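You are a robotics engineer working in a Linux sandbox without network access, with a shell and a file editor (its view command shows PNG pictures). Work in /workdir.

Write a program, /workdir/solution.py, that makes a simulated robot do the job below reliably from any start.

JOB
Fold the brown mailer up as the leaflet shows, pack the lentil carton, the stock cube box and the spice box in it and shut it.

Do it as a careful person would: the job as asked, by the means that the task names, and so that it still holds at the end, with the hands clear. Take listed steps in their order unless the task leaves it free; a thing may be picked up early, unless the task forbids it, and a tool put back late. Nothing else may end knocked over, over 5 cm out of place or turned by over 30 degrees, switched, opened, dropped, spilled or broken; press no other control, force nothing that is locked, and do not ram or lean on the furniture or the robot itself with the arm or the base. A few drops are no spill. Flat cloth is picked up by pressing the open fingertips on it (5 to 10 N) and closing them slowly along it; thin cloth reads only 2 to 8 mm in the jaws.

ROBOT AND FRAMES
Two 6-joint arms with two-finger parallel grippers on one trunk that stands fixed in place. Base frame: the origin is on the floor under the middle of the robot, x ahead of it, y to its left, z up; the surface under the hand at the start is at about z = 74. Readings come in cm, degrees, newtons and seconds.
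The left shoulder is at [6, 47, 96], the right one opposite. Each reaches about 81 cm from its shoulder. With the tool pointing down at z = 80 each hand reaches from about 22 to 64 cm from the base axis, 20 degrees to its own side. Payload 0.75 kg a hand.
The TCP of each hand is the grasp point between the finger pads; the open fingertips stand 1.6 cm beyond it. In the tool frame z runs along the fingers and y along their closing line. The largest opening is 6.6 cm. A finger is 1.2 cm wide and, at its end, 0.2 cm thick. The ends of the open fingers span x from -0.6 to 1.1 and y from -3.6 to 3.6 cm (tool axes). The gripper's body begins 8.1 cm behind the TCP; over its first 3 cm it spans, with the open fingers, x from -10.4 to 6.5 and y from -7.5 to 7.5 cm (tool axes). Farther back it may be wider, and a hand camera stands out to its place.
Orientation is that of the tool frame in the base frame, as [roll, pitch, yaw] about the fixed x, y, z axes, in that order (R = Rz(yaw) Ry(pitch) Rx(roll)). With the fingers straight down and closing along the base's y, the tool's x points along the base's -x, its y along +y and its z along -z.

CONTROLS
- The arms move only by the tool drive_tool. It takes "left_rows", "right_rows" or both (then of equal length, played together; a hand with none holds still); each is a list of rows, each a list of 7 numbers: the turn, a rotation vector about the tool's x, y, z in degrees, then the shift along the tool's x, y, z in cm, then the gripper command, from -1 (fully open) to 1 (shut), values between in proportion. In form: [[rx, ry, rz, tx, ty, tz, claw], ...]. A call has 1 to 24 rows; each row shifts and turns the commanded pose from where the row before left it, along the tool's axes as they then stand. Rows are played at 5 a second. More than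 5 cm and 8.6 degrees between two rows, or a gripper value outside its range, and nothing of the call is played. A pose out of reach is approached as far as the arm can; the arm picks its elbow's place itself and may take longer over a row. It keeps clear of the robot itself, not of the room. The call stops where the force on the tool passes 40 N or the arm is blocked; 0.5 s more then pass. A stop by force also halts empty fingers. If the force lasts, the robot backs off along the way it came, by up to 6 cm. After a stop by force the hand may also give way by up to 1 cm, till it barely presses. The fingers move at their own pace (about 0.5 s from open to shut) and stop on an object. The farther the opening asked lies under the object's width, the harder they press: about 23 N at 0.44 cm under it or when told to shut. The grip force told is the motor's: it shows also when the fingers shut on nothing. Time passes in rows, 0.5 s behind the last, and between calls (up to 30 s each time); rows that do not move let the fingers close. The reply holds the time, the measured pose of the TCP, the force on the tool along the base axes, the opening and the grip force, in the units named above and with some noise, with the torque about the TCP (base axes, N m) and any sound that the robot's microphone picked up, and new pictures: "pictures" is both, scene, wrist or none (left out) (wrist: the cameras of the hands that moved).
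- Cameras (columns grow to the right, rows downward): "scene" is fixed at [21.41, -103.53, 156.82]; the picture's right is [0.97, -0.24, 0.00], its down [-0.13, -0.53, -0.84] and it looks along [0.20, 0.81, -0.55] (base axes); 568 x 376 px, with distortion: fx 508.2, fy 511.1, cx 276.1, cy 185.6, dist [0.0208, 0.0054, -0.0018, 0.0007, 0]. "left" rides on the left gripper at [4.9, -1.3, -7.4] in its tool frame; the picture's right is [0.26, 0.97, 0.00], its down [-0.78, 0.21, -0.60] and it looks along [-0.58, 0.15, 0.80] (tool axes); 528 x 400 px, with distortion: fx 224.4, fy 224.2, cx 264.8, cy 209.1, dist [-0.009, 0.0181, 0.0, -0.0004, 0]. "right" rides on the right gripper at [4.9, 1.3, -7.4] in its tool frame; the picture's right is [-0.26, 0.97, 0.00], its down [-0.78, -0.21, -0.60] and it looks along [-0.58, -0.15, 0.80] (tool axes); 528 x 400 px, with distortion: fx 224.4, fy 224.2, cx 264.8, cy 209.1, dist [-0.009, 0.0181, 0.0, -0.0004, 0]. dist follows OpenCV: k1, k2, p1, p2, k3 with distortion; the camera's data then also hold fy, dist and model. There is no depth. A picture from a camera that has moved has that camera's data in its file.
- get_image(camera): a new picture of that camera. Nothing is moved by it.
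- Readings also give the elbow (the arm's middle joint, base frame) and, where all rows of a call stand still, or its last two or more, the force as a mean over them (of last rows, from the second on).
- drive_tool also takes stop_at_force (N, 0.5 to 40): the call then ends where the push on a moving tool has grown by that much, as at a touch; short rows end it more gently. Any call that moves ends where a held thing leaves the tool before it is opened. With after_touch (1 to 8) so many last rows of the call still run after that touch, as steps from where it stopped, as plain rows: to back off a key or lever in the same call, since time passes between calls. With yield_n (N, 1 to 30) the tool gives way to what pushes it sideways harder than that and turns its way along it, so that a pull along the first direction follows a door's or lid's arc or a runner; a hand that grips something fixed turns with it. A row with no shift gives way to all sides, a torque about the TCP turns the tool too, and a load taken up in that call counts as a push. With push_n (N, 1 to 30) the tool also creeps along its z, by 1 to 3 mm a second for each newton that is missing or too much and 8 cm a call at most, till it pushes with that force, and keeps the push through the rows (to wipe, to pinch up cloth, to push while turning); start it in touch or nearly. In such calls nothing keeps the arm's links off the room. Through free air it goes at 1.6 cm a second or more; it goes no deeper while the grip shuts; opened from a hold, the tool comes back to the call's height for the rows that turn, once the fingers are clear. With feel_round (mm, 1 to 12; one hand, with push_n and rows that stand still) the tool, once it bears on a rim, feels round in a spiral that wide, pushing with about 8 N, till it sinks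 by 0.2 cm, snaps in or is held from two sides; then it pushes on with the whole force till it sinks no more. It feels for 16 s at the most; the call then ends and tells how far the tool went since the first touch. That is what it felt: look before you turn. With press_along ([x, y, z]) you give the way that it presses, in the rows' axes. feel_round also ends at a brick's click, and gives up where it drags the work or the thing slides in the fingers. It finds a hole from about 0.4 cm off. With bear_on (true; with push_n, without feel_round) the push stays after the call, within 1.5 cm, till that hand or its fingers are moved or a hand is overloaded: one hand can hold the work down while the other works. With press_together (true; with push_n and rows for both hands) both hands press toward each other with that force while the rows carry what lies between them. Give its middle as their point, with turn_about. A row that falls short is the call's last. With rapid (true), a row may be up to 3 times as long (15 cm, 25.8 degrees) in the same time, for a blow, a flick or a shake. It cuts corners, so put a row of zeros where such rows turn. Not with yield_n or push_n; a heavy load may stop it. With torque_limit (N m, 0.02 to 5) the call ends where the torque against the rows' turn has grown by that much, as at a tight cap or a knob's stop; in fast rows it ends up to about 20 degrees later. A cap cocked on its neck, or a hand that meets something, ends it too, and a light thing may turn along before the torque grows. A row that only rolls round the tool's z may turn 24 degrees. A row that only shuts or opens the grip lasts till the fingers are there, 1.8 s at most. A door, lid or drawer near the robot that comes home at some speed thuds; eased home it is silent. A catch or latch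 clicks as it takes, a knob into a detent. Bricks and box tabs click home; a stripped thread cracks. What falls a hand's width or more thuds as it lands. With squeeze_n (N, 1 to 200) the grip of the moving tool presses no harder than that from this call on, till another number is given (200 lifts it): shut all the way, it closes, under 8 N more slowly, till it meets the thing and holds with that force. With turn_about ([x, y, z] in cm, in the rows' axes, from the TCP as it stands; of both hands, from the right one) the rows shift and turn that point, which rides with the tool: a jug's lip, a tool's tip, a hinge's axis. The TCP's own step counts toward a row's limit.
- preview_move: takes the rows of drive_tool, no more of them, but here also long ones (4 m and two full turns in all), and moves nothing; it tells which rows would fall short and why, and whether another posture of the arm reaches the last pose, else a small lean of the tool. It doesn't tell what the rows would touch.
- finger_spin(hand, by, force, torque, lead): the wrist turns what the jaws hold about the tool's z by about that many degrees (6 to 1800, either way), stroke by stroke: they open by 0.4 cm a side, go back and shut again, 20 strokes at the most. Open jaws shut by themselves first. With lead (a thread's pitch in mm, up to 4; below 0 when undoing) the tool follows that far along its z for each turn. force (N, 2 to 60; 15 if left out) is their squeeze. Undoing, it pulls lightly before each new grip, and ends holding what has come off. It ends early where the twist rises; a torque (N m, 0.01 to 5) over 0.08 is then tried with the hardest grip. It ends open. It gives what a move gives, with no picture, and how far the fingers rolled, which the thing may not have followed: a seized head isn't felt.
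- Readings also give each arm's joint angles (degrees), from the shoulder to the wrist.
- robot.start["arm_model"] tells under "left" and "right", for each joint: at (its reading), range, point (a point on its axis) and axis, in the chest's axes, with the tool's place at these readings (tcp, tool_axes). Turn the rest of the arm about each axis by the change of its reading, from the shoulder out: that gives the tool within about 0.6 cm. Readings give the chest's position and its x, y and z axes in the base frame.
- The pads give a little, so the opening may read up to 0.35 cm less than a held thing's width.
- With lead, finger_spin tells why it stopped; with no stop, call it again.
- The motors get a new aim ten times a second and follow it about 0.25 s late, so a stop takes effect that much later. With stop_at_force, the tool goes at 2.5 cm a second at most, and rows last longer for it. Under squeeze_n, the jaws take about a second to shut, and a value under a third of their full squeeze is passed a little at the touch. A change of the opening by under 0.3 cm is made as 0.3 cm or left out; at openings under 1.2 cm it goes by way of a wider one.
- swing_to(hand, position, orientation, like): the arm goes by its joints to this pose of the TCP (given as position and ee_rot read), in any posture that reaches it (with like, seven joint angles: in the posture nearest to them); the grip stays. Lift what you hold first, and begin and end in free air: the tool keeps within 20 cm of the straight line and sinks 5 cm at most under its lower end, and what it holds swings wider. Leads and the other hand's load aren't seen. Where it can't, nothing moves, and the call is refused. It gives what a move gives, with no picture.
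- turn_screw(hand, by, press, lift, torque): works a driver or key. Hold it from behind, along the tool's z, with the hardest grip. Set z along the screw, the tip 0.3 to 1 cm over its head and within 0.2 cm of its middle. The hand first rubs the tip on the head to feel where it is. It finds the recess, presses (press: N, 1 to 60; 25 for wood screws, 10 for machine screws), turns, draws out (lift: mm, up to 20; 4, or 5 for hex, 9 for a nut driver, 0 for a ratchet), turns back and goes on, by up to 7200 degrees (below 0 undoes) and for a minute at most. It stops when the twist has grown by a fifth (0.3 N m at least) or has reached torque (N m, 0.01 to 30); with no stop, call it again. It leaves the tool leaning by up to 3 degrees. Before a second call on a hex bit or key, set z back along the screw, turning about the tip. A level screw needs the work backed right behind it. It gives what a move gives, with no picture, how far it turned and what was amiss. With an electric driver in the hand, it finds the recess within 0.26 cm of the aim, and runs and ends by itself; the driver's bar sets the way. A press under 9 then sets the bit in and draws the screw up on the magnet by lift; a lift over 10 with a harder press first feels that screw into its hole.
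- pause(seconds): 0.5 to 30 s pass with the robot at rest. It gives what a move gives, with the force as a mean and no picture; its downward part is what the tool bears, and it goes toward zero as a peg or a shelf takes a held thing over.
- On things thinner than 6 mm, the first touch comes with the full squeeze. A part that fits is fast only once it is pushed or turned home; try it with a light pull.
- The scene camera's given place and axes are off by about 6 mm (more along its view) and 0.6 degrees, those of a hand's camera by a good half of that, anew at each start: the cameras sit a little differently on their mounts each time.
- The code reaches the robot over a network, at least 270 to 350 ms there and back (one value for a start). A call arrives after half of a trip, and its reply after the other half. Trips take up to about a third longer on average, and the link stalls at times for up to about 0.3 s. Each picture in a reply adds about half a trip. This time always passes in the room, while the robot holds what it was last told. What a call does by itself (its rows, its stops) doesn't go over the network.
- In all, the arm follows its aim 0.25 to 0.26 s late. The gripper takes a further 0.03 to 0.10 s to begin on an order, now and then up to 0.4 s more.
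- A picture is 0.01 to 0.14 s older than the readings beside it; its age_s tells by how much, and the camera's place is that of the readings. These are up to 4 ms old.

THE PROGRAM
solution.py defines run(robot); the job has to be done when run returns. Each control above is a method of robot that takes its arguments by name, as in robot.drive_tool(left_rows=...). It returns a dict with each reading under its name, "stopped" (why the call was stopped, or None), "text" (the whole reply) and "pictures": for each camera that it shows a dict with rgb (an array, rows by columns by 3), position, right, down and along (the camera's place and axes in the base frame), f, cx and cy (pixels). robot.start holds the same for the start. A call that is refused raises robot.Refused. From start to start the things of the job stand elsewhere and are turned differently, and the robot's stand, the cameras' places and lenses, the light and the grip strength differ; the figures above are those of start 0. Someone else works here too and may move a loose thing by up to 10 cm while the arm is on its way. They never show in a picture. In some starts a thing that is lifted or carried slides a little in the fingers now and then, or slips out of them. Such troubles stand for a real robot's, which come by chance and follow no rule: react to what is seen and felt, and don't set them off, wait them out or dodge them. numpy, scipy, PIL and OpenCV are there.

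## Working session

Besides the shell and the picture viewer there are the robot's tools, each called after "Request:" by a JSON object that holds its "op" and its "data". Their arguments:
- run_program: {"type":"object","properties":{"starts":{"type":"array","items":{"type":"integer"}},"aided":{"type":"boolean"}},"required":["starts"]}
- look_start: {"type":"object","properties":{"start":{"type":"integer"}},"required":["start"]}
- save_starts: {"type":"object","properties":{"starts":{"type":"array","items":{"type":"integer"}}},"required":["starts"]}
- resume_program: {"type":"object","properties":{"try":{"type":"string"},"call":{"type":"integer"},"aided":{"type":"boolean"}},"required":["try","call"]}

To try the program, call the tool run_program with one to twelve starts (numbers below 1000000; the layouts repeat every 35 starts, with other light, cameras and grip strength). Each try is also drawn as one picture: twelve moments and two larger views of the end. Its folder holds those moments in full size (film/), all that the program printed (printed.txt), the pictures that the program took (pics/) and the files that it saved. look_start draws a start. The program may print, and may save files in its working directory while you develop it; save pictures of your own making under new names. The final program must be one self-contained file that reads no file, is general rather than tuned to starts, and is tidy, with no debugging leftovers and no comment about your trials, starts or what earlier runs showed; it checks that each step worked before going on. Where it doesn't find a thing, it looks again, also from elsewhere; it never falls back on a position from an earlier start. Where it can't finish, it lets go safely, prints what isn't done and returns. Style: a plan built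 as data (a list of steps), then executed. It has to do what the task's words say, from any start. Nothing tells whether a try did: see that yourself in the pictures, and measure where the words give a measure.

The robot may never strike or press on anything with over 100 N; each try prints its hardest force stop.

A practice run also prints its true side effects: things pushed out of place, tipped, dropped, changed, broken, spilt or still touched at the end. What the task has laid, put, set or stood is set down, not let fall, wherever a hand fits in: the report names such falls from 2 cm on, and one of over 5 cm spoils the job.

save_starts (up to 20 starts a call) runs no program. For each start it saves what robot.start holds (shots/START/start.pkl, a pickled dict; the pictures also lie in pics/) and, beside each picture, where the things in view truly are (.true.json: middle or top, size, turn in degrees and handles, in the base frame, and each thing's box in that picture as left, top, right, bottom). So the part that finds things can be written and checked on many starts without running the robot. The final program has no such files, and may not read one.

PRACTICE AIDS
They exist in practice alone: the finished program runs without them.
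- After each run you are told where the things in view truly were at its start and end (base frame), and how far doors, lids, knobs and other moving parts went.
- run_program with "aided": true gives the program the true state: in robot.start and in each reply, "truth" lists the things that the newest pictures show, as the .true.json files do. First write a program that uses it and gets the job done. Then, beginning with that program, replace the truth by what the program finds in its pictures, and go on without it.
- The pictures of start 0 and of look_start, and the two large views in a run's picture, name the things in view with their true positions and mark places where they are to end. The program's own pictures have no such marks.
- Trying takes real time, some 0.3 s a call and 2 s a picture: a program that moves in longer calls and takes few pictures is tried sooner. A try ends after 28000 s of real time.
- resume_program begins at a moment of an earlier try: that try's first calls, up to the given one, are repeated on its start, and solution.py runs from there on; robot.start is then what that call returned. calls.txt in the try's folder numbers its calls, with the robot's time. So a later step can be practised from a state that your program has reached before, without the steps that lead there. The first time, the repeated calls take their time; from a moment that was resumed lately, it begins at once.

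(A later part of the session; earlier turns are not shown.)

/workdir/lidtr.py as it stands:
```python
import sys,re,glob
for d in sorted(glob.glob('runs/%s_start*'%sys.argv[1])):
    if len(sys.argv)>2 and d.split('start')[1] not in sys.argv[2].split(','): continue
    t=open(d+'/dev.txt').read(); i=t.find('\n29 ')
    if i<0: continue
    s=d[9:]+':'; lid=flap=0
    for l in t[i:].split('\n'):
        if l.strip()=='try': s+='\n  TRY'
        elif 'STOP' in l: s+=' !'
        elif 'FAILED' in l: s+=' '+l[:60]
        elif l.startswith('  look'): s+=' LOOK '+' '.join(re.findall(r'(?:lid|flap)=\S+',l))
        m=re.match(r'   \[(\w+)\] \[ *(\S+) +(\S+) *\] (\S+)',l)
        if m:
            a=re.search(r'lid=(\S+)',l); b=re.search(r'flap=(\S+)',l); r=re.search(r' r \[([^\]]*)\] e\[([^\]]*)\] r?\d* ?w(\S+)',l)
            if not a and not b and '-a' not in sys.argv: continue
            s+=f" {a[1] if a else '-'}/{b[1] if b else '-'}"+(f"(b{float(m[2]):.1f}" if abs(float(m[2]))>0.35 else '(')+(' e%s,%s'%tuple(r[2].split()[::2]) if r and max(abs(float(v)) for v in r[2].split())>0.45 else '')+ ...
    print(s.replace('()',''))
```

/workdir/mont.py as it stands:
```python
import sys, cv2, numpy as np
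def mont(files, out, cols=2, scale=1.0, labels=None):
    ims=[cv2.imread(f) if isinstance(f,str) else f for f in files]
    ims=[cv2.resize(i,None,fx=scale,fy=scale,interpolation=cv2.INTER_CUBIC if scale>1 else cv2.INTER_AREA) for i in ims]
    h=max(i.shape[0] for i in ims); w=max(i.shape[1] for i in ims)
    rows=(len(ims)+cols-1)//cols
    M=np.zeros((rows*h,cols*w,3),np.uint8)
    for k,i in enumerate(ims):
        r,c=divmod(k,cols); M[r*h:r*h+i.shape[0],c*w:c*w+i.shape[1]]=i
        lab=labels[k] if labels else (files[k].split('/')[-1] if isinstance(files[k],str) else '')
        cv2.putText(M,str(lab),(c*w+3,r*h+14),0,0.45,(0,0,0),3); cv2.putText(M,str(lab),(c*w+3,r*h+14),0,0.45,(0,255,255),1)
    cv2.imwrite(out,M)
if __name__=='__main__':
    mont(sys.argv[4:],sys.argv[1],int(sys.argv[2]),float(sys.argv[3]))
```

```bash
cd /workdir && cat src/d_arm.py src/b_model.py src/dev.py; cat build.sh
```

```text
# ---------------------------------------------------------------- arms

JOINTS = [0, 1, 3, 4, 5, 6]
TIP = Frame([0.4, 0, 1.68])
WIDEST = 6.6
FRICTION = vec(0.15, 0, 0.38, 0.17, 0.21, 0.12)
FRICTION_PER_LEVER = vec(0, 0.0165, 0, 0, 0, 0)
SAG_PER_LEVER = vec(0, 0.022, 0.016, 0.047, 0.025, 0)
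STIFFNESS = vec(110, 670, 575, 200, 95, 26)


def read_frame(reply, hand):
    roll, pitch, yaw = reply[hand + "_ee_rot"]
    return Frame(reply[hand + "_position"], rot_z(yaw) @ rot_y(pitch) @ rot_x(roll))


def roll_pitch_yaw(R):
    return np.degrees([np.arctan2(R[2, 1], R[2, 2]), -np.arcsin(R[2, 0]), np.arctan2(R[1, 0], R[0, 0])]).tolist()


class Arm:
    """The kinematics of one arm, and what has been learnt about how far its readings are off."""

    def __init__(self, hand, start):
        model = start["arm_model"][hand]
        chest = Frame(start["chest position"], nearest_rotation(np.array(start["chest axes"]).T))
        self.hand = hand
        self.rest = np.array(model["at"])[JOINTS]
        self.limits = np.array(model["range"])[JOINTS]
        self.points = chest.out(np.array(model["point"])[JOINTS])
        self.axes = unit(np.array(model["axis"])[JOINTS] @ chest.R.T)
        self.rest_tool = chest @ Frame(model["tcp"], nearest_rotation(np.array(model["tool_axes"]).T))
        self.errors = np.zeros(12)
        self.joints = self.rest
        self.read(start)
        self.mount = self.nominal(self.joints).inverse() @ given_frame(start["pictures"][hand])
        self.command = read_frame(start, hand)
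        self.aim = self.joints.copy()
        self.lag = np.zeros(6)
        self.push = np.zeros(3)
        self.opening = WIDEST

    def read(self, reply):
        guess = np.array(reply[self.hand + "_joint angles"])[JOINTS]
        exact, _ = self.solve(read_frame(reply, self.hand), guess)
        self.joints = exact if abs(exact - guess).max() < 1 else guess
        self.width = reply[self.hand + "_width"]
        self.force = np.array(reply[self.hand + "_wrist_force"])

    def chain(self, joints):
        frame, points, axes = Frame(), [], []
        for point, axis, angle in zip(self.points, self.axes, joints - self.rest):
            points.append(frame.out(point))
            axes.append(frame.R @ axis)
            R = turn(axis * angle)
            frame = frame @ Frame(point - R @ point, R)
        return frame @ self.rest_tool, np.array(points), np.array(axes)

    def nominal(self, joints):
        return self.chain(joints)[0]

    def solve(self, tool, joints):
        """Joint angles near the given ones that put the tool there, and by how much they miss."""
        for _ in range(60):
            now, points, axes = self.chain(joints)
            miss = np.r_[tool.p - now.p, 20 * np.radians(rotvec(tool.R @ now.R.T))]
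            if np.linalg.norm(miss) < 0.003:
                break
            J = np.r_[np.cross(axes, now.p - points).T, 20 * axes.T]
            step = np.degrees(np.linalg.solve(J.T @ J + 0.3 * np.eye(6), J.T @ miss))
            joints = np.clip(joints + step * min(1, 15 / abs(step).max()), *self.limits.T)
        return joints, np.linalg.norm(miss)

    def levers(self, joints):
        """The lever of the hand's weight about each joint."""
        tool, points, axes = self.chain(joints)
        return (np.cross(tool.out([0, 0, -10]) - points, [0, 0, -1]) * axes).sum(axis=1)

    def friction(self, joints):
        """By how much each joint trails its command."""
        return FRICTION + FRICTION_PER_LEVER * abs(self.levers(joints))

    def lead(self, lag, joints, new):
        """How far the command has to be ahead of each joint after this step."""
        friction = self.friction(new)
        return np.clip(lag + 8 * (new - joints), -friction, friction)

    def slip(self, joints, errors):
        """True minus read joint angles: an offset for each, and a sag that grows with the lever of the hand."""
        sag = np.zeros(6)
        sag[[1, 2, 4]] = errors[6:9] * self.levers(joints)[[1, 2, 4]] / (50, 30, 10)
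        return errors[:6] + sag

    def true_tool(self, joints, errors=None):
        errors = self.errors if errors is None else errors
        return self.nominal(joints + self.slip(joints, errors)) @ Frame(errors[9:12])

    def joints_for(self, tip, near):
        """The readings at which the fingertips truly stand there."""
        true, miss = self.solve(tip @ TIP.inverse() @ Frame(-self.errors[9:12]), near + self.slip(near, self.errors))
        return true - self.slip(true - self.errors[:6], self.errors), miss

    def posture_for(self, tip, wrist=1):
        """Readings for that pose with the wrist bent the usual way (1) or the other way (-1), if there are any."""
        for roll in (0, -120, 120):
            joints, miss = self.joints_for(tip, vec(35, 30, 110, 30 if wrist > 0 else -90, 45 * wrist, roll))
            if miss < 0.1 and joints[4] * wrist > 0:
                return joints
        return None

    def margin(self, tip):
        """How many degrees that pose lies from the joints' limits and from a straight or twisted wrist."""
        joints = self.posture_for(tip)
        if joints is None:
            return -1
        return min(joints[4], 135 - abs(joints[3]), *(joints - self.limits[:, 0]), *(self.limits[:, 1] - joints))

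    def command_for(self, joints, lag, push):
        """The pose to ask for, so that the soft joints come to these angles and the tips push with that force."""
        tool, points, axes = self.chain(joints)
        give = np.cross(axes, tool.out(TIP.p) - points) @ push / STIFFNESS
        return self.nominal(joints + lag - SAG_PER_LEVER * self.levers(joints) + give)

    def row_to(self, frame, opening):
        """The row of drive_tool that takes the command there, or as far as one row may."""
        step = self.command.inverse() @ frame
        spin = rotvec(step.R)
        share = min(1, 8.5 / max(np.linalg.norm(spin), 1e-9), 4.9 / max(np.linalg.norm(step.p), 1e-9))
        self.command, self.opening = self.command.nudged(share * np.r_[step.p, spin]), opening
        return np.r_[share * spin, share * step.p, np.clip(1 - 2 * opening / WIDEST, -1, 1)].tolist()

    @property
    def tip(self):
        return self.true_tool(self.joints) @ TIP


# ---------------------------------------------------------------- the mailer

CARD = 0.3
RIM = 6.1


def both_halves(half):
    return half + [(x, -y) for x, y in reversed(half)]


def make_panels():
    """name: (parent, a point of the crease, its axis, outline), all as the blank lies flat."""
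    panels = {
        "floor": (None, None, None, both_halves([(-5.9, 9.82), (5.9, 9.82)])),
        "front": ("floor", (-5.9, 0), (0, 1, 0), both_halves([(-10.65, 0.3), (-11.05, 0.87), (-11.68, 1.05),
                                                             (-11.68, 9.5), (-5.9, 9.5)])),
        "back": ("floor", (5.9, 0), (0, -1, 0), both_halves([(5.9, 9.5), (11.7, 9.5)])),
        "lid": ("back", (11.7, 0), (0, -1, 0), both_halves([(11.7, 8.72), (23.18, 8.72)])),
        "flap": ("lid", (23.18, 0), (0, -1, 0), both_halves([(23.18, 8.25), (26.1, 8.25), (27.06, 8.05),
                                                            (27.72, 7.63), (28.17, 6.97), (28.4, 5.94)])),
    }
    ear = [(6.35, 9.5), (6.35, 14.7), (6.72, 15.03), (9.93, 15.03), (11.3, 12.55), (11.5, 9.5)]
    wing = [(12.1, 8.72), (12.3, 9.64), (12.77, 10.5), (13.76, 11.59), (15.4, 12.78), (16.97, 13.63),
            (20.83, 13.6), (22.55, 8.72)]
    for hand, s in SIDE.items():
        for name, parent, crease, outline in (
                ("front ear", "front", 9.5, [(-x, y) for x, y in ear]),
                ("back ear", "back", 9.5, ear),
                ("outer", "floor", 9.82, [(-6.02, 9.82), (-6.02, 15.63), (6.02, 15.63), (6.02, 9.82)]),
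                ("top", hand + " outer", 15.63, [(-5.68, 15.63), (-5.68, 16.32), (5.68, 16.32), (5.68, 15.63)]),
                ("inner", hand + " top", 16.32, [(-5.66, 16.32), (-5.33, 21.97), (5.33, 21.97), (5.66, 16.32)]),
                ("wing", "lid", 8.72, wing)):
            panels[f"{hand} {name}"] = (parent, (0, s * crease), (s, 0, 0), [(x, s * y) for x, y in outline])
    return panels


PANELS = make_panels()
TABS = [(x, s * 22.1) for x in (-3.1, 3.1) for s in (1, -1)]


def panel_frames(angles):
    """For each panel, the frame that takes its points from the flat blank to where they are now."""
    frames = {}
    for name, (parent, point, axis, _) in PANELS.items():
        if parent is None:
            frames[name] = Frame()
        else:
            R = turn(angles.get(name, 0.0) * np.array(axis))
            pivot = vec(*point, CARD / 2)
            frames[name] = frames[parent] @ Frame(pivot - R @ pivot, R)
    return frames


def outline_raster(outline, scale=20):
    raster = np.zeros((50 * scale, 50 * scale), np.uint8)
    cv2.fillPoly(raster, [np.round((np.array(outline) + (15, 25)) * scale * 16).astype(np.int32)], 1, shift=4)
    return raster > 0


RASTERS = {name: outline_raster(panel[3]) for name, panel in PANELS.items()}


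def in_panel(name, points):
    """Which points of the flat blank lie in this panel."""
    index = np.clip(np.round((points[..., :2] + (15, 25)) * 20), 0, 999).astype(int)
    return RASTERS[name][index[..., 1], index[..., 0]]


def panel_edges(name, step=0.45):
    """Points along a panel's outline, with the outward direction at each."""
    outline = np.c_[PANELS[name][3], np.full(len(PANELS[name][3]), CARD / 2)]
    points, outward = [], []
    for a, b in zip(outline, np.roll(outline, -1, axis=0)):
        count = max(1, int(np.linalg.norm(b - a) / step))
        normal = unit(np.cross(b - a, [0, 0, 1]))
        if in_panel(name, (a + b) / 2 + 0.15 * normal):
            normal = -normal
        for share in (np.arange(count) + 0.5) / count:
            point = a + share * (b - a)
            if not any(abs(point[0] - x) < 1.5 and abs(point[1] - y) < 0.3 for x, y in TABS):
                points.append(point)
                outward.append(normal)
    return np.array(points), np.array(outward)


EDGES = {name: panel_edges(name) for name in PANELS}


def first_hit(frames, origin, rays):
    """How far along each ray the first panel lies (inf for none), and that panel's number."""
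    depth = np.full(rays.shape[:-1], np.inf)
    which = np.full(rays.shape[:-1], -1)
    for number, (name, frame) in enumerate(frames.items()):
        start, along = frame.into(origin), rays @ frame.R
        t = (CARD / 2 - start[2]) / np.where(abs(along[..., 2]) < 1e-6, 1e-6, along[..., 2])
        hit = (t > 0) & (t < depth) & in_panel(name, start + t[..., None] * along)
        depth[hit], which[hit] = t[hit], number
    return depth, which



# ================= dev harness
import pickle, traceback, base64, zlib, io
np.set_printoptions(linewidth=200, suppress=True, precision=1)
LOG = []; LINES = []; STATE = None; FIRST = 0; LAST = 99; HOOK = None; PRECHECK = ()
LONG = {'front wall':'front','back wall':'back','lid':'lid','tuck flap':'flap'}; SHORT = {'front':'F','back':'B','lid':'lid','flap':'flap'}
for _h in HANDS:
    for _a,_b,_c in (('front ear','fe','front ear'),('back ear','be','back ear'),('outer wall','o','outer'),('wall top','t','top'),('inner wall','i','inner'),('lid wing','w','wing')):
        SHORT[_h+' '+_c]=_h[0].upper()+_b; LONG[_h+' '+_a]=_h+' '+_c
def note(*a): LINES.append(' '.join(map(str,a)))
class Counted:
    def __init__(s,robot,n): s.r,s.n,s.start,s.Refused,s.T,s.tag=robot,n,robot.start,robot.Refused,{},''
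    def __getattr__(s,k):
        f=getattr(s.r,k)
        def g(**a):
            try: r=f(**a)
            except s.Refused as e: s.n+=1; note('    refused',k,str(e)[:150]); raise
            s.n+=1; i=r['text'].find('heard:')
            if i>=0: note('    #',s.n,r['text'][i:i+60].split('\n')[0])
            if r.get('stopped'): note('    #',s.n,'STOP',r['stopped'][:62],[f.name+':'+str(f.lineno) for f in traceback.extract_stack()[-7:-1] if f.name not in('go','move','play','both','counted')][-1:])
            s.T.update(truth_of(r))
            return r
        return g
def truth_of(reply): return {t['name']:t for t in reply.get('truth',[])}
def true_box(T):
    m=T.get('brown mailer')
    if not m: return None
    ys=[m['yaw']+90]
    for k,off in (('front wall',-90),('back wall',90),('left outer wall',0),('right outer wall',180)):
        t=T.get('brown mailer '+k)
        if t and 'axis' in t: ys.append((np.degrees(np.arctan2(t['axis'][1],t['axis'][0]))+off-ys[0]+180)%360-180+ys[0])
    return on_table(*m['centre'][:2],np.mean(ys))
def true_angles(T): return {v:T['brown mailer '+k]['now'] for k,v in LONG.items() if 'brown mailer '+k in T}
_picture=Cell.picture
def picture(cell,camera,reply=None):
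    r=reply or cell.take(cell.robot.get_image(camera=camera)); pic=_picture(cell,camera,r); d=dict(r['pictures'][camera])
    d['rgb']=cv2.imencode('.png',np.asarray(d['rgb'],np.uint8))[1]
    LOG.append(dict(n=cell.robot.n,tag=cell.robot.tag,by=traceback.extract_stack()[-2].name,cam=camera,data=d,frame=(pic.frame.p,pic.frame.R),box=cell.box and (cell.box.p,cell.box.R),truth=truth_of(r),angles=dict(cell.angles),
        gauge=(cell.gauge.p,cell.gauge.R) if hasattr(cell,'gauge') else None,tips={h:(a.tip.p,a.tip.R,a.width) for h,a in cell.arms.items()}))
    return pic
Cell.picture=picture
_look,_fine,_fit_good,_calibrate=look,fine_fit,fit_good,calibrate
SHARES=[]
def fine_fit(*a):
    r=_fine(*a); SHARES.append(round(float(r[2]),2)); return r
def calibrate(cell):
    cell.sizes=_calibrate(cell)
def look(cell,expected=None,extra=()):
    cell.robot.T={}; SHARES.clear(); n=len(LOG)-len(extra)
    try: return _look(cell,expected,extra)
    finally:
        for l in LOG[n:]: l['expected']=expected or {}; l['result']=(cell.box.p,cell.box.R,dict(cell.angles))
        T=cell.robot.T; b=true_box(T); A=true_angles(T); s=f'  look {cell.box.p[:2]} {cell.box.yaw:.1f} q{SHARES}'
        if b is not None:
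            if not hasattr(cell,'gauge') or cell.robot.tag.startswith('0'): cell.gauge=cell.box@b.inverse(); s+=f' gauge {cell.gauge.out(b.p)[:2]-b.p[:2]} {cell.gauge.yaw:.1f} {cell.sizes.round().astype(int)}'
            e=(cell.gauge@b).inverse()@cell.box; s+=f' err {e.p[:2]} {e.yaw:.1f}'+(f" TILT {T['brown mailer']['tilt']}" if T['brown mailer']['tilt'] else '')
        for n in SHORT:
            est=cell.angles.get(n,0)
            if n in (expected or {}) or abs(A.get(n,est)-est)>5: s+=f" {SHORT[n]}={est:.0f}"+(f"/{A[n]:.0f}" if n in A else '')
        note(s)
def fit_good(cell,picture,good,guess):
    p,share=_fit_good(cell,picture,good,guess); t=LOG[-1]['truth'].get(good.name); s=f'  {good.name[:5]} {(picture.hand or "scene")[0]} {p.p[:2]} {p.yaw:.0f} s{share:.2f}'
    if p.p[2]>TABLE+0.1: q=cell.box.inverse()@p; s+=f' in {q.p[:2]} {q.yaw:.0f}'
    if t and hasattr(cell,'gauge'): e=(cell.gauge@on_table(*t['centre'][:2],t['yaw']+90)).inverse()@p; s+=f" err {e.p[:2]} {(e.yaw+90)%180-90:.0f}"+(f" TILT {t['tilt']} z{t['centre'][2]}" if t['tilt'] else '')
    note(s); return p,share
def show(cell,tag,cams=('scene',)):
    cell.robot.T={}; old,cell.robot.tag=cell.robot.tag,tag
    for c in cams: cell.picture(c)
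    T=cell.robot.T; b=true_box(T); cell.robot.tag=old
    note(f'   [{tag}]',*((f'{(cell.box.inverse()@cell.gauge@b).p[:2]} {(cell.box.inverse()@cell.gauge@b).yaw:.1f} t{T["brown mailer"]["tilt"]}',) if b is not None else ()),*[f'{SHORT[n]}={a:.0f}' for n,a in true_angles(T).items() if abs(a-cell.angles.get(n,0))>3],
      '|',*[f"{h[0]} {cell.box.into(a.tip.p)} e{cell.box.R.T@(a.tip.p-cell.planned_tip(h).p)} w{a.width} F{a.force.round(0)}" for h,a in cell.arms.items() if a.tip.p[2]<86 or h in cams])
def checkpoint(cell,name):
    d={k:v for k,v in cell.__dict__.items() if k not in('robot','reply','hands','goods','inside')}; d['goods']={g.name:p for g,p in cell.goods.items()}
    class P(pickle.Pickler):
        def persistent_id(s,o):
            if isinstance(o,(Frame,Arm)): return (type(o).__name__,o.__dict__)
    with open(f'state_{name}.pkl','wb') as f: P(f).dump((cell.robot.n,name,d))
def restore(robot,blob):
    global FIRST
    class U(pickle.Unpickler):
        def persistent_load(s,p):
            o=object.__new__(globals()[p[0]]); o.__dict__.update(p[1]); return o
    n,FIRST,d=U(io.BytesIO(zlib.decompress(base64.b64decode(blob)))).load()
    cell=object.__new__(Cell); cell.locked=set(); cell.felt=set(); cell.inside=[]; cell.__dict__.update(d); cell.robot=Counted(robot,n); cell.reply=robot.start; cell.take(robot.start)
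    cell.hands={h:Hand(cell,h) for h in HANDS}; cell.goods={g:d['goods'][g.name] for g in GOODS if g.name in d['goods']}
    return cell
_look_inside=look_inside
def look_inside(cell,goods):
    cell.robot.T={}; SHARES.clear()
    n=len(LINES)
    try: return _look_inside(cell,goods)
    finally:
        b=true_box(cell.robot.T); LOG[-1]['result']=(cell.box.p,cell.box.R,dict(cell.angles)); s=''
        fits=[l for l in LINES[n:] if re.match(r'  \w{5} r ',l)]; LINES[n:]=[l for l in LINES[n:] if l not in fits]+[max(fits[i:i+3],key=lambda l:float(re.search(r' s(\S+)',l[8:])[1])) for i in range(0,len(fits),3)]
        if b is not None: e=(cell.gauge@b).inverse()@cell.box; s=f'err {e.p[:2]} {e.yaw:.1f}'
        note(f'  inside q{SHARES} {s}',*[f'{g.name[:2]} {corners_in_box(cell,g)[:,1].min():.1f}..{corners_in_box(cell,g)[:,1].max():.1f}' for g in goods])
_back_off=back_off
def back_off(cell):
    import sys; note('  FAILED:',str(sys.exc_info()[1])[:100]); show(cell,'fail',('scene',*HANDS)); _back_off(cell)
_move=Cell.move; TRACE=set()
MOVES=[]
def move(cell,**k):
    hs=[h for h in HANDS if h in k]
    if 'split' in TRACE and len(hs)==1 and len(k[hs[0]])>1 and any(f.name in TRACE for f in traceback.extract_stack()):
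        for g in k[hs[0]]: move(cell,**{**k,hs[0]:[g]})
        return
    try: _move(cell,**k)
    finally:
        if cell.box is not None: MOVES.append(f"#{cell.robot.n} "+' '.join(f'{f.name}:{f.lineno}' for f in [f for f in traceback.extract_stack() if f.name not in('go','move','both')][-1:])+' '+' '.join(f"{h[0]} {cell.box.into(a.tip.p)} e{cell.box.R.T@(a.tip.p-cell.planned_tip(h).p)} r{np.linalg.norm(rotvec(a.tip.R.T@cell.planned_tip(h).R)):.0f} w{a.width} F{(cell.box.R.T@a.force).round(0)}" for h,a in cell.arms.items() if h in k or a.push.any()))
    f=[f for f in traceback.extract_stack() if f.name in TRACE]
    if f: show(cell,f'{f[-1].name[:4]}{f[-1].lineno}',('scene',*[h for h in HANDS if h in k and 'cams' in TRACE]))
Cell.move=move
def run(robot):
    cell=restore(robot,STATE) if STATE else Cell(Counted(robot,0)); result='done'
    try:
        if HOOK: HOOK(cell)
        for number,step in enumerate(PLAN):
            if not FIRST<=number<=LAST: continue
            checkpoint(cell,number); cell.robot.tag=f'{number}'; note(f'{number} {step.words} #{cell.robot.n}')
            if number in PRECHECK:
                keep=cell.box,dict(cell.angles); n=len(LINES); ok=step.check(cell); cell.box,cell.angles=keep; LINES[n:]=['  PRE %s '%ok+l for l in LINES[n:]]
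            def counted(cell,*a,f=step.action): note('  try'); return f(cell,*a)
            places=step.action in (drag_blank,slide_box); placing=[p for p in PLAN[:number] if p.action in (drag_blank,slide_box)]
            trouble=carry_out(cell,step._replace(action=counted),placing[-1] if placing and not places else None)
            if trouble: result=f'FAILED at {number} {step.words}: {trouble}'; break
        else: checkpoint(cell,LAST+1); note(f'end #{cell.robot.n}')
    except Exception: result='CRASH '+traceback.format_exc()[-900:]
    print(result); note(result)
    pickle.dump(LOG,open('log.pkl','wb')); open('moves.txt','w').write('\n'.join(MOVES)+'\n'); open('dev.txt','w').write('\n'.join(LINES)+'\n')
#!/bin/bash
# build.sh [final | [state.pkl]] ; exp.py holds dev settings
cd /workdir
if [ "$1" = final ]; then cat src/[a-z]_*.py > solution.py; else
cat src/[a-z]_*.py src/dev.py exp.py > solution.py
if [ -n "$1" ]; then python3 -c "
import base64,zlib
print();print('STATE=',base64.b64encode(zlib.compress(open('$1','rb').read())))" >> solution.py; fi; fi
python3 -c "import ast;ast.parse(open('solution.py').read())"
```

```bash
cd /workdir && sed -n '/^14 /,$p' runs/075_start106/dev.txt | cut -c1-260 | head -70
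```

```text
14 push the walls upright #303
  try
  look [42.   4.2] 3.0 q[0.84] err [-0.1  0. ] -0.1 F=88 B=90 Lfe=86/94 Rfe=98/93
15 roll the left side in #320
  try
    # 336 STOP stopped in row 1 (left hand): the held thing left the tool; th ['roll_side:1581']
    refused swing_to it found no way there; nothing moved
  FAILED: it found no way there; nothing moved
   [fail] [-0.1 -0. ] 0.5 t0 Lfe=90 Lbe=90 Lo=90 Lt=70 Li=108 Rfe=93 | l [-3.1  9.3  1.7] e[ 0.2  0.1 -0. ] w1.48 F[-1.  1. -0.] r [-1.6 -4.4  0.5] e[0.2 0.1 0. ] w0.0 F[1. 1. 4.]
  look [41.7  3.8] 3.2 q[0.84] err [-0. -0.] -0.3 Lfe=83/90 Lo=90/90 Lt=99/70 Li=88/108 Rfe=98/74
16 slide the box to the left #351
  try
  look [42.2  9.9] -0.8 q[0.85] err [-0. -0.] -0.3 Lt=99/70 Li=88/108 Rfe=98/74
17 roll the right side in #363
  try
    # 385 heard: click, click
  look [42.2  9.5] -0.9 q[0.71] err [-0.  -0.1] 0.1 Lfe=82/90 Lo=86/52 Lt=99/57 Li=88/60 Rfe=98/90 Ro=89/90 Rt=100/80 Ri=87/99
18 press the sides home #398
  try
  look [42.2  9.5] -0.9 q[0.7] err [-0.  -0.1] 0.0 Lfe=83/89 Lo=79/51 Lt=97/58 Li=88/62 Ro=89/90 Rt=101/80 Ri=87/99
  try
  look [42.2  9.6] -0.8 q[0.76] err [ 0. -0.] 0.1 Lfe=83/90 Lo=63/52 Lt=93/58 Li=88/62 Ro=89/90 Rt=101/80 Ri=87/99
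  try
  look [42.2  9.6] -0.8 q[0.73] err [ 0.  -0.1] -0.3 Lfe=83/90 Lo=51/51 Lt=92/58 Li=88/62 Ro=89/90 Rt=101/80 Ri=87/99
FAILED at 18 press the sides home: it does not look right
```

```bash
cd /workdir && sed -n '/^24 /,$p' runs/075_start107/dev.txt | cut -c1-260 | head -60
```

```text
24 make room for the wings #564
  try
  lenti r [40.1  6. ] -0 s0.59 in [0.7 4.8] 0 err [0.1 0.1] 1
  stock r [40.1 -3.5] 0 s0.71 in [ 0.7 -4.7] 0 err [ 0.2 -0.2] 1
  spice r [39.8  1.1] -1 s0.60 in [ 0.4 -0.1] -1 err [ 0.2 -0.1] -0
  inside q[0.93] err [ 0.1 -0.2] 0.3 le 2.3..7.3 st -7.0..-2.5 sp -2.4..2.2
25 crease the tuck flap #593
  try
  look [39.1  1.4] -0.5 q[0.69] err [-0.2  0. ] 0.2 flap=60/61 Rt=90/83 Ri=90/96
26 fold the left wing in #610
  try
  look [39.6  1.4] -0.2 q[0.72] err [0.4 0. ] 0.5 Lw=99/93 Rt=90/83 Ri=90/96
27 fold the right wing in #628
  try
  look [39.7  1.4] -0.1 q[0.71] err [0.4 0. ] 0.6 Rt=90/83 Ri=90/96 Rw=97/99
28 set the box straight #647
  try
  look [39.   1.3] 1.0 q[0.81] err [ 0.4 -0.1] 0.3 Rt=90/83 Ri=90/96
29 shut the lid #658
  try
   [tuck1715] [-0.4  0.1] -0.3 t0 Rt=83 Ri=96 | l [-2.4  9.4  6.6] e[0.6 0.1 0.1] w0.0 F[-1.  2. 18.]
   [tuck1716] [-0.4  0.1] -0.3 t0 Rt=83 Ri=96 | l [-2.3  9.4  6.6] e[0.7 0.1 0.1] w0.0 F[-2.  2. 17.]
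   [tuck1717] [-0.4  0.1] -0.3 t0 lid=6 flap=105 Rt=83 Ri=96 | l [-2.2  9.4  6.6] e[0.8 0.1 0.1] w0.0 F[-1.  1. 16.]
   [tuck1721] [-0.3  0.1] -0.3 t0 lid=62 flap=100 Rt=83 Ri=96 | l [-2.2  9.4  6.6] e[0.8 0.1 0.1] w0.0 F[-0.  2. 17.] r [-3.1 -0.4 11.4] e[-0.6  0.4  0.2] w3.82 F[-2.  4.  3.]
   [tuck1723] [0.9 0.1] 5.9 t0 lid=79 flap=83 Lw=93 Rt=83 Ri=96 | l [-2.2  9.5  6.4] e[ 0.8  0.2 -0. ] w0.0 F[-0.  2. 14.] r [-4.1 -0.5  7.8] e[-0.5  0.2 -0.2] w3.44 F[-2.  1.  4.]
   [tuck1726] [1.4 0.1] 7.0 t0 lid=77 flap=81 Lw=93 Rt=83 Ri=96 | r [-4.  -0.6  7.7] e[-0.4  0.1 -0.3] w3.44 F[-0.  1.  4.]
   [shut1762] [1.5 0.1] 7.4 t0 lid=74 flap=64 Lw=93 Rt=83 Ri=96 | r [-4.9 -0.9  8.7] e[ 0.3 -0.1  0.1] w6.0 F[ 0. -1. -3.]
   [shut1765] [1.5 0.1] 7.4 t0 lid=85 Lw=93 Rt=83 Ri=96 | r [-5.4 -0.7  7. ] e[0.2 0.  0.2] w5.98 F[-2. -2.  6.]
   [shut1767] [1.5 0.1] 7.4 t0 lid=86 flap=51 Lw=93 Rt=83 Ri=96 | r [-5.3 -0.6  6.8] e[0.3 0.2 0.4] w6.0 F[-3. -4. 11.]
   [shut1767] [1.5 0.1] 7.4 t0 lid=87 flap=47 Lw=93 Rt=83 Ri=96 | r [-5.3 -0.5  6.6] e[0.3 0.2 0.3] w6.0 F[ 0.  0. 10.]
   [shut1767] [1.5 0.1] 7.4 t0 lid=87 flap=42 Lw=93 Rt=83 Ri=96 | r [-5.3 -0.5  6.5] e[0.3 0.2 0.2] w6.0 F[-3. -2. 15.]
   [shut1772] [1.5 0.1] 7.0 t0 lid=54 flap=51 Lw=93 Rt=83 Ri=96 |
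  look [40.5  1.5] 8.1 q[0.83] err [-0.1  0. ] 0.1 lid=55/54 flap=51/51 Rt=90/83 Ri=90/96
  try
   [reop1738] [ 0.1 -0. ] -0.1 t0 Lw=93 Rt=83 Ri=96 | l [-2.4  9.3  6.5] e[ 0.6 -0.1  0.1] w0.0 F[-3.  2. 17.]
   [reop1740] [ 0.1 -0. ] -0.1 t0 lid=42 Lw=93 Rt=83 Ri=96 | l [-2.3  9.3  6.6] e[ 0.7 -0.1  0.1] w0.0 F[-1.  1. 17.]
   [reop1741] [-0.9 -0.6] -5.2 t2 lid=24 flap=55 Lw=93 Rt=83 Ri=96 | l [-2.3  9.3  6.5] e[ 0.7 -0.1  0.1] w0.0 F[-0.  0. 17.]
   [reop1741] [-0.8 -0.6] -5.2 t3 lid=-2 flap=55 Lw=93 Rt=83 Ri=96 | l [-2.3  9.3  6.5] e[ 0.7 -0.   0.1] w0.0 F[-2.  3. 17.]
   [reop1741] [2.4 0.5] 11.0 t0 lid=36 flap=77 Lw=93 Rt=83 Ri=96 | l [-2.1  9.4  6.4] e[ 0.9  0.1 -0. ] w0.0 F[-0.  1. 16.]
   [reop1741] [ 0.4 -0.1] 6.2 t4 lid=10 Lw=93 Rt=83 Ri=96 | l [-2.6 10.   5. ] e[ 0.4  0.7 -1.4] w0.0 F[0. 0. 2.]
   [reop1741] [ 0.2 -0.2] 6.2 t0 lid=14 Lw=93 Rt=83 Ri=96 | l [-2.7 10.   5. ] e[ 0.3  0.7 -1.4] w0.0 F[ 0. -0.  2.]
   [reop1741] [ 0.2 -0.2] 6.2 t0 lid=14 Lw=93 Rt=83 Ri=96 | l [-2.7 10.1  5. ] e[ 0.3  0.7 -1.5] w0.0 F[-0.  0.  2.]
   [reop1742] [ 0.2 -0.4] 6.4 t0 lid=14 Lw=93 Rt=83 Ri=96 |
   [tuck1715] [ 1.2 -0.3] 2.2 t0 lid=14 Lw=102 Rt=83 Ri=96 | l [-0.3  7.1 11.8] e[-0.   0.1 -0.1] w0.0 F[-5.  3.  2.]
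   [tuck1716] [ 1.2 -0.3] 2.2 t0 lid=14 Lw=103 Rt=83 Ri=96 | l [-0.2  7.1 11.8] e[-0.   0.1 -0. ] w0.0 F[-5.  2.  2.]
   [tuck1717] [ 3.6 -0.5] 0.4 t0 lid=31 flap=77 Rt=83 Ri=96 | l [-0.2  7.  11.8] e[ 0.  0. -0.] w0.0 F[-4.  3.  2.]
   [tuck1719] [ 3.6 -0.5] 0.4 t0 lid=31 flap=77 Rt=83 Ri=96 | l [-2.9  9.8  5.2] e[ 0.1  0.5 -1.3] w0.0 F[ 1. -0.  2.]
   [tuck1721] [ 3.3 -0.7] -1.2 t0 lid=59 flap=65 Lw=93 Rt=83 Ri=96 | l [-3.   9.9  5.1] e[-0.   0.6 -1.4] w0.0 F[ 1. -1.  2.] r [-1.7 -1.3 11.1] e[ 0.8 -0.6 -0.1] w3.72 F[ 5.  5. -3.]
   [tuck1723] [ 3.3 -0.7] -1.2 t0 lid=76 flap=67 Lw=93 Rt=83 Ri=96 | l [-3.1  9.9  5. ] e[-0.1  0.6 -1.5] w0.0 F[1. 0. 2.] r [-3.  -1.2  7.8] e[ 0.6 -0.5 -0.2] w3.44 F[1. 1. 4.]
   [tuck1726] [ 3.2 -0.7] -1.2 t0 lid=76 flap=65 Lw=93 Rt=83 Ri=96 | r [-3.1 -1.2  7.7] e[ 0.5 -0.5 -0.3] w3.44 F[ 1. -0.  3.]
   [shut1762] [ 3.2 -0.7] -1.9 t0 lid=76 flap=64 Lw=93 Rt=83 Ri=96 | r [-5.  -0.8  8.7] e[ 0.1 -0.1  0.1] w6.0 F[-3. -3.  4.]
   [shut1765] [ 3.2 -0.7] -1.9 t0 lid=85 flap=59 Lw=93 Rt=83 Ri=96 | r [-5.6 -0.6  7. ] e[-0.1  0.1  0.1] w6.0 F[0. 1. 5.]
   [shut1767] [ 3.4 -0.7] -1.9 t0 lid=86 Lw=93 Rt=83 Ri=96 | r [-5.9 -0.5  6.4] e[-0.3  0.2  0.1] w5.98 F[-3. -4.  8.]
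   [shut1767] [ 3.4 -0.7] -1.9 t0 lid=86 Lw=93 Rt=83 Ri=96 | r [-5.8 -0.5  6.4] e[-0.2  0.2 -0. ] w5.98 F[-5. -4. 12.]
   [shut1772] [ 3.5 -0.6] -1.9 t0 lid=53 Lw=93 Rt=83 Ri=96 |
  look [44.1  1.3] 6.2 q[0.88] err [ 0.  -0.1] -0.0 lid=55/53 flap=52/53 Rt=90/83 Ri=90/96
  look [39.1  1. ] -0.2 q[0.85] err [ 0.1 -0.1] -0.1 Rt=90/83 Ri=90/96
  try
   [reop1738] [-0.1  0.1] 0.1 t0 Rt=83 Ri=96 | l [-2.3  9.4  6.5] e[0.7 0.  0.1] w0.0 F[-4.  1. 16.]
   [reop1740] [-0.1  0.1] 0.1 t0 lid=42 Rt=83 Ri=96 | l [-2.2  9.4  6.5] e[0.8 0.  0.1] w0.0 F[-2.  1. 16.]
```

```bash
cd /workdir && cat view.py | head -60; python3 view.py 075.107 tuck1717 tuck1721 tuck1723 2>&1 | tail -3
```

```text
# view.py run [tagprefix[:cam]...] : montage of logged pictures; -o draws the estimated model
import sys,pickle,glob,numpy as np,cv2
from mont import mont
from dry import *
args=[a for a in sys.argv[1:] if a[0]!='-']
d=sorted(glob.glob("runs/*"))[-1] if args[0]=="last" else glob.glob("runs/%03d_start%s"%(int(args[0].split(".")[0]),args[0].split(".")[1] if "." in args[0] else "*"))[0]
L=pickle.load(open(d+'/log.pkl','rb')); sel=args[1:]; ims=[];labs=[]
def match(s,l):
    if s[0]=='#': a,_,b=s[1:].partition('-'); return int(a)<=l['n']<=int(b or a)
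    t,_,c=s.partition(':'); return (l['tag']==t or not t.isdigit() and l['tag'].startswith(t)) and l['cam'].startswith(c)
L=[l for l in L if not sel or any(match(s,l) for s in sel)]
W=420 if len(L)>4 else 640
if len(L)>12: W=320
for l in L:
    rgb=cv2.imdecode(l['data']['rgb'],1); pic=Picture({**l['data'],'rgb':rgb},Frame(*l['frame'])); im=np.ascontiguousarray(rgb[...,::-1]); o=np.zeros(2); S=W/528
    box=Frame(*l['result'][:2]) if 'result' in l else Frame(*l['box']) if l['box'] else on_table(35,0,0)
    if l['cam']=='scene' and '-f' not in sys.argv:
        r=int(pic.focal[0]*26/np.linalg.norm(pic.frame.p-box.p)); c=pic.project(box.out((2,0,7))).astype(int); o=np.maximum(c-(r,int(r*0.757)),0); im=im[o[1]:o[1]+int(2*r*0.757),o[0]:o[0]+2*r]; S=W/(2*r)
    im=cv2.resize(im,None,fx=S,fy=S,interpolation=cv2.INTER_CUBIC); im=(255*(im/255.)**0.75).astype(np.uint8)
    if '-o' in sys.argv:
        for rim in np.split(pic.project(mailer_rims(box,l['result'][2] if 'result' in l else l['angles'])),RIM_ENDS): cv2.polylines(im,[((rim-o+0.5)*S).astype(np.int32)],True,(255,0,0),1)
    can=np.zeros((int(W*0.757),W,3),np.uint8); h,w=min(im.shape[0],can.shape[0]),min(im.shape[1],W); can[:h,:w]=im[:h,:w]
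    ims.append(can); labs.append(f"{l['tag']}:{l['cam'][0]} #{l['n']}")
mont(ims,'v/a.png',1290//W,1.0,labs); print(d,len(ims))
runs/075_start107 12
```

View /workdir/v/a.png

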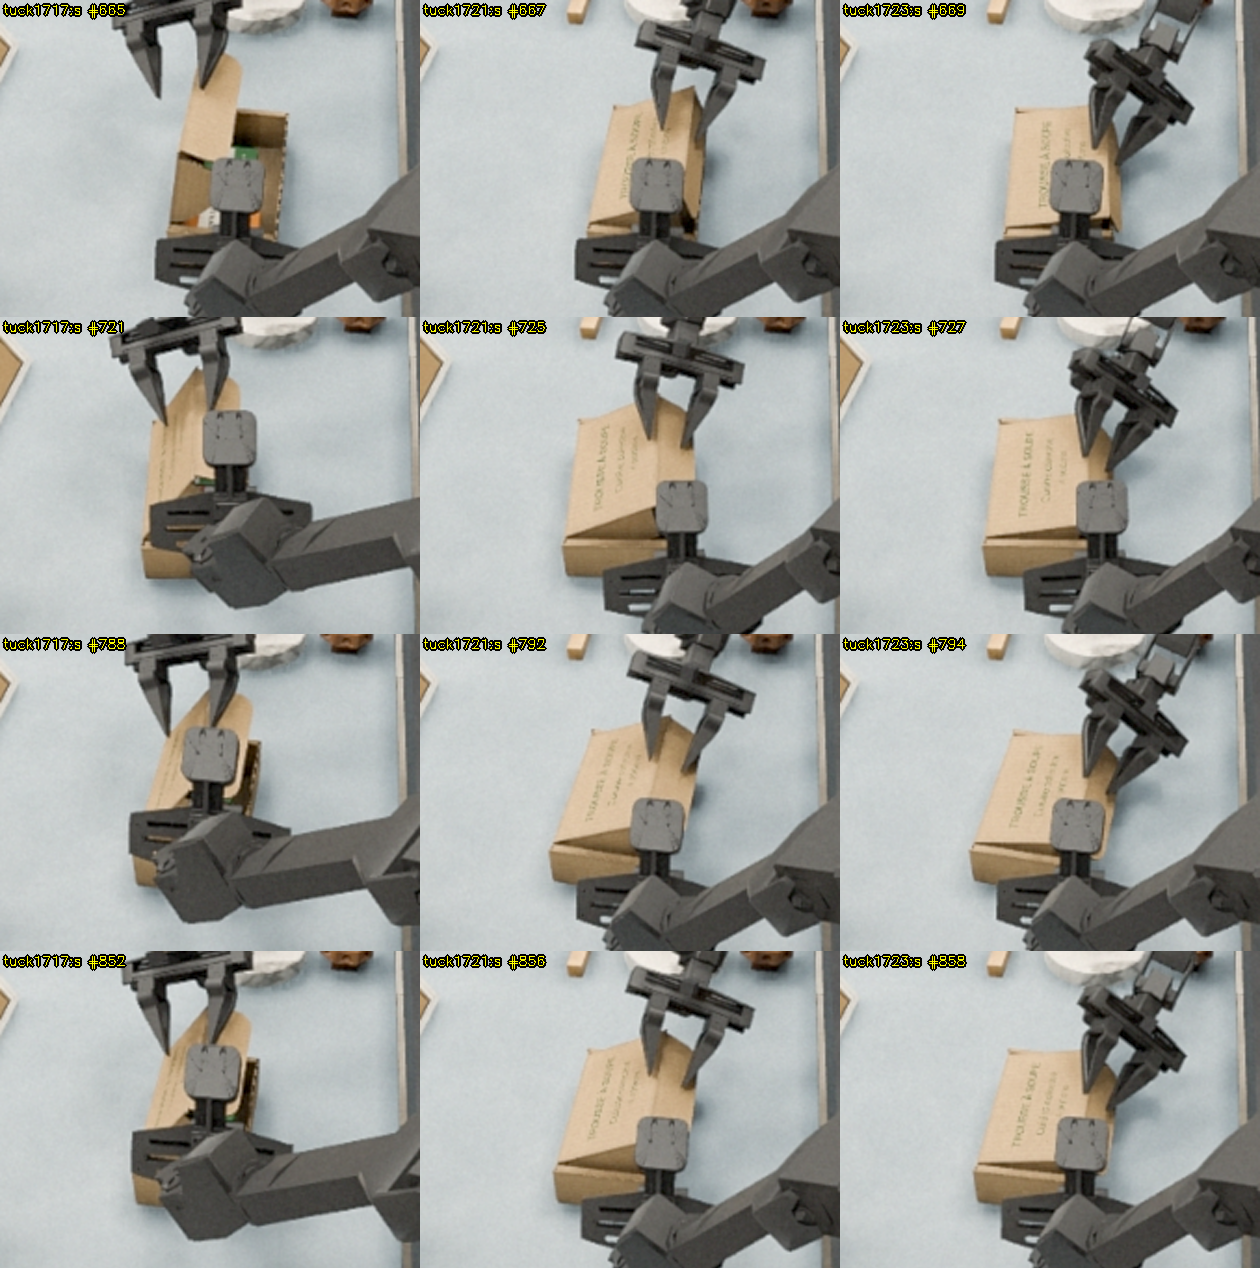

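```bash
cd /workdir && sed -n '/^29 /,$p' runs/075_start104/dev.txt | cut -c1-230 | head -24; echo; python3 lidtr.py 073 | cut -c1-250
```

```text
29 shut the lid #603
  try
  FORCED
   [tuck2065] [-8.1  2.5] -32.3 t0 lid=3 Lt=82 Li=97 Rt=82 Ri=97 Rw=97 | r [-1.8 -0.9  9.3] e[ 0.4 -0.2  0.1] w0.0 F[2. 1. 3.]
   [shut1762] [-10.9   4.2] -41.2 t0 Lt=82 Li=97 Rt=82 Ri=97 Rw=97 | r [-4.4 -1.2  8.4] e[ 0.7 -0.5 -0.2] w5.92 F[ 1.  0. -5.]
   [shut1765] [-11.    4.7] -39.8 t0 Lt=82 Li=97 Rt=82 Ri=97 Rw=97 | r [-4.7 -1.2  6.8] e[ 0.9 -0.5 -0. ] w5.92 F[ 1. -2.  4.]
   [shut1767] [-11.    4.8] -39.5 t0 Lt=82 Li=97 Rt=82 Ri=97 Rw=97 | r [-4.8 -1.3  5.9] e[ 0.8 -0.6 -0.4] w5.94 F[-1. -3.  3.]
   [shut1772] [-11.2   5.6] -36.9 t0 Lt=82 Li=97 Rt=83 Rw=97 |
  look [28.1  7. ] -37.1 q[0.06, 0.11, 0.76] err [-0.   0.1] -0.2 lid=3/2 flap=60/61 Lt=90/82 Li=90/97 Rt=90/83
  FAILED: a pose was out of reach
   [fail] [ 0.  -0.1] 0.2 t0 Lt=82 Li=97 Lw=93 Rt=83 Ri=97 Rw=97 | l [-3.   9.3  8.8] e[0. 0. 0.] w0.0 F[2. 0. 3.] r [-2.9 -9.2  9.7] e[0. 0. 0.] w0.0 F[-2. -3.  1.]
  look [28.1  7.1] -37.3 q[0.77] err [0.  0.1] -0.4 Lt=90/82 Li=90/97 Rt=90/83 Ri=90/97
  FAILED: a pose was out of reach
   [fail] [-0.  -0.1] 0.4 t0 Lt=82 Li=97 Lw=93 Rt=83 Ri=97 | l [-2.9  9.2  8.8] e[0. 0. 0.] w0.0 F[0. 0. 3.] r [-3.  -9.1  9.7] e[0. 0. 0.] w0.0 F[-1. -2.  3.]
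  look [28.1  7. ] -37.4 q[0.79] err [0.1 0.1] -0.4 Lt=90/82 Li=90/97 Rt=90/83 Ri=90/97
  FAILED: a pose was out of reach
   [fail] [-0.1 -0.1] 0.4 t0 Lt=82 Li=97 Lw=93 Rt=83 Ri=97 | l [-3.   9.2  8.8] e[0. 0. 0.] w0.0 F[ 1. -0.  2.] r [-3.2 -9.1  9.7] e[0. 0. 0.] w0.0 F[ 0. -3.  2.]
  look [28.2  7.1] -37.4 q[0.78] err [0.1 0.2] -0.5 Lt=90/82 Li=90/97 Rt=90/83 Ri=90/97
  FAILED: a pose was out of reach
   [fail] [-0.1 -0.2] 0.5 t0 Lt=82 Li=97 Lw=93 Rt=83 Ri=97 | l [-3.   9.2  8.7] e[0. 0. 0.] w0.0 F[-0. -1.  2.] r [-3.2 -8.9  9.7] e[0. 0. 0.] w0.0 F[-0. -0.  2.]
  look [28.1  7. ] -37.3 q[0.79] err [0.1 0.1] -0.4 Lt=90/82 Li=90/97 Rt=90/83 Ri=90/97
  try
   [tuck1715] [-0.1 -0.1] 0.4 t0 Lt=82 Li=97 Lw=93 Rt=83 |
   [tuck1715] [-0.1 -0.1] 0.4 t0 Lt=82 Li=97 Lw=93 Rt=83 Ri=97 | l [-1.9  6.9 11.9] e[-0.  -0.1  0. ] w0.0 F[2. 0. 4.]

start13:
  TRY 4/69 5/80 5/92 1/108 3/109 11/110 19/110 ! 28/110 37/111 52/109 ! ! 57/110( e-0.3,-0.5) 61/112(b0.4) 65/112(b0.4) 71/110(b0.4) 73/110(b0.4) 73/110(b0.4) 73/110(b0.4) 73/110(b0.4) 72/101(b0.5) 72/101(b0.5) 72/101(b0.5) 80/98(b0.5) 86/94(b0.5) 91
start19:
  TRY 4/68 6/78 5/93 2/112 4/109 11/109 19/108 ! 27/108 37/109 49/108 ! 56/113(b0.9) 60/113(b1.0 e0.4,-0.5) 65/113(b1.1 e0.5,-0.4) 69/111(b1.0 e0.4,-0.3) 73/110(b1.1) 60/106(b1.4 e0.3,-0.6) ! 60/103(b2.0 e0.3,-0.5) 63/100(b2.2 e0.6,-0.3) 63/100(b2.4 
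  TRY 40/59 32/58 24/59 17/58 9/58 0/58 -9/60   FAILED: a pose was out of reach -12/61 LOOK lid=1/3 flap=91/52
  TRY -/52 -/52 -/52 -/52 -/52 -/52 4/53 13/58 17/58 25/58 22/58 26/58 34/58 43/58 50/58 60/58 68/58 72/58 76/58 80/58 85/58 86/49( e0.3,0.5) 87/46( e0.3,0.5) 87/45 87/45 86/52(b-0.5) 79/57(b-0.6) 71/59(b-0.6) 78/59(b-0.6) 85/59(b-0.6) 86/54(b-0.6) 8
start21:
  TRY 5/71 6/84 5/100 2/116 6/114 11/114 18/113 26/115 36/114 47/116 54/116 58/116 63/116 68/116 70/116 70/116 70/116 70/116 70/102(b0.4) 70/102 70/102 80/98 86/94 91/88 91/88 91/88 91/- LOOK lid=113/91 flap=90/88
start22:
  TRY 4/67 6/77 6/96 3/112 6/113 12/109 20/108 29/107 37/108 48/112 54/116 58/116 63/116 67/116 ! 71/116 ! 71/116 71/116 71/116 65/103(b0.5 e0.4,1.) 65/103(b0.5 e0.4,0.9) 65/103(b0.4 e0.5,1.) 73/101(b0.4 e0.3,0.9) 79/98(b0.4 e0.4,0.9) 84/95(b0.4 e0.3
start23:
  TRY 4/68 7/78 6/96 4/115 6/115 11/113 19/113 27/113 36/115 47/116 53/123 57/122 61/122 66/121 70/122 70/122 70/122 70/122 69/104 67/103 68/103( e0.5,0.4) 78/99 86/93 91/88 91/88 91/88 91/- LOOK lid=111/91 flap=90/88
start26:
  TRY 5/71 6/82 6/98 4/116 8/110 13/109 22/110 29/110 39/112 47/114 53/116 58/116 63/116 68/116 71/116 71/116 71/116 71/116 70/102(b0.4) 70/102 70/102 79/98 86/94 91/88 91/88 91/88 91/88 LOOK lid=107/91 flap=90/88
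start27:
  TRY 4/69 6/81 6/98 3/116 7/111 12/109 20/108 29/110 38/111 48/112 ! 55/116 60/116 64/116 69/116 72/116 72/116 72/116 72/116 71/102 71/102 71/102 81/97 88/92 91/88 91/88 91/88 91/88 LOOK lid=86/91 flap=87/88
start29:
  TRY 4/67 6/78 6/96 4/116 6/112 7/117(b-0.6) 14/118(b-0.7) 21/119(b-0.7) 31/121(b-0.7) 44/123(b-0.6) ! 50/129(b-0.6) 56/128 62/128 67/127 68/128( e0.5,0.1) 68/128( e0.5,0.1) 68/128( e0.5,0.1) 68/128( e0.5,0.1) 71/106 69/103 68/103(b-0.4 e0.5,0.2) 80
start30:
  TRY 4/70 6/83 6/97 2/114 5/112 12/112 20/111 29/110 38/111 47/111 ! 54/116 59/115 64/115 68/115 72/115 72/115 72/115 72/115 71/102 71/102 71/102 81/97 88/92 91/88 91/88 91/88 91/- LOOK lid=104/91 flap=90/88
start32:
  TRY 4/71 6/82 6/97 3/116 ! 5/120 13/120 21/119 29/118 38/118 48/118( e0.5,0.2) ! 55/124 59/124 64/124 69/123 70/121 70/123 70/123 70/123 71/102 71/102 71/102 82/97 88/92 91/88 91/88( e-0.2,-0.5) 91/88 91/88 LOOK lid=118/91 flap=92/88
start33:
  TRY 4/72 6/84 6/100 2/116 5/114 12/115 20/114 28/115 37/116 47/116( e0.5,0.3) ! 54/122 58/122 63/122 68/122 70/122 70/122 70/122 70/122 70/102 70/102 70/102 80/98 86/93 91/88 91/88( e-0.2,-0.6) 91/88 91/88 LOOK lid=102/91 flap=90/88
```

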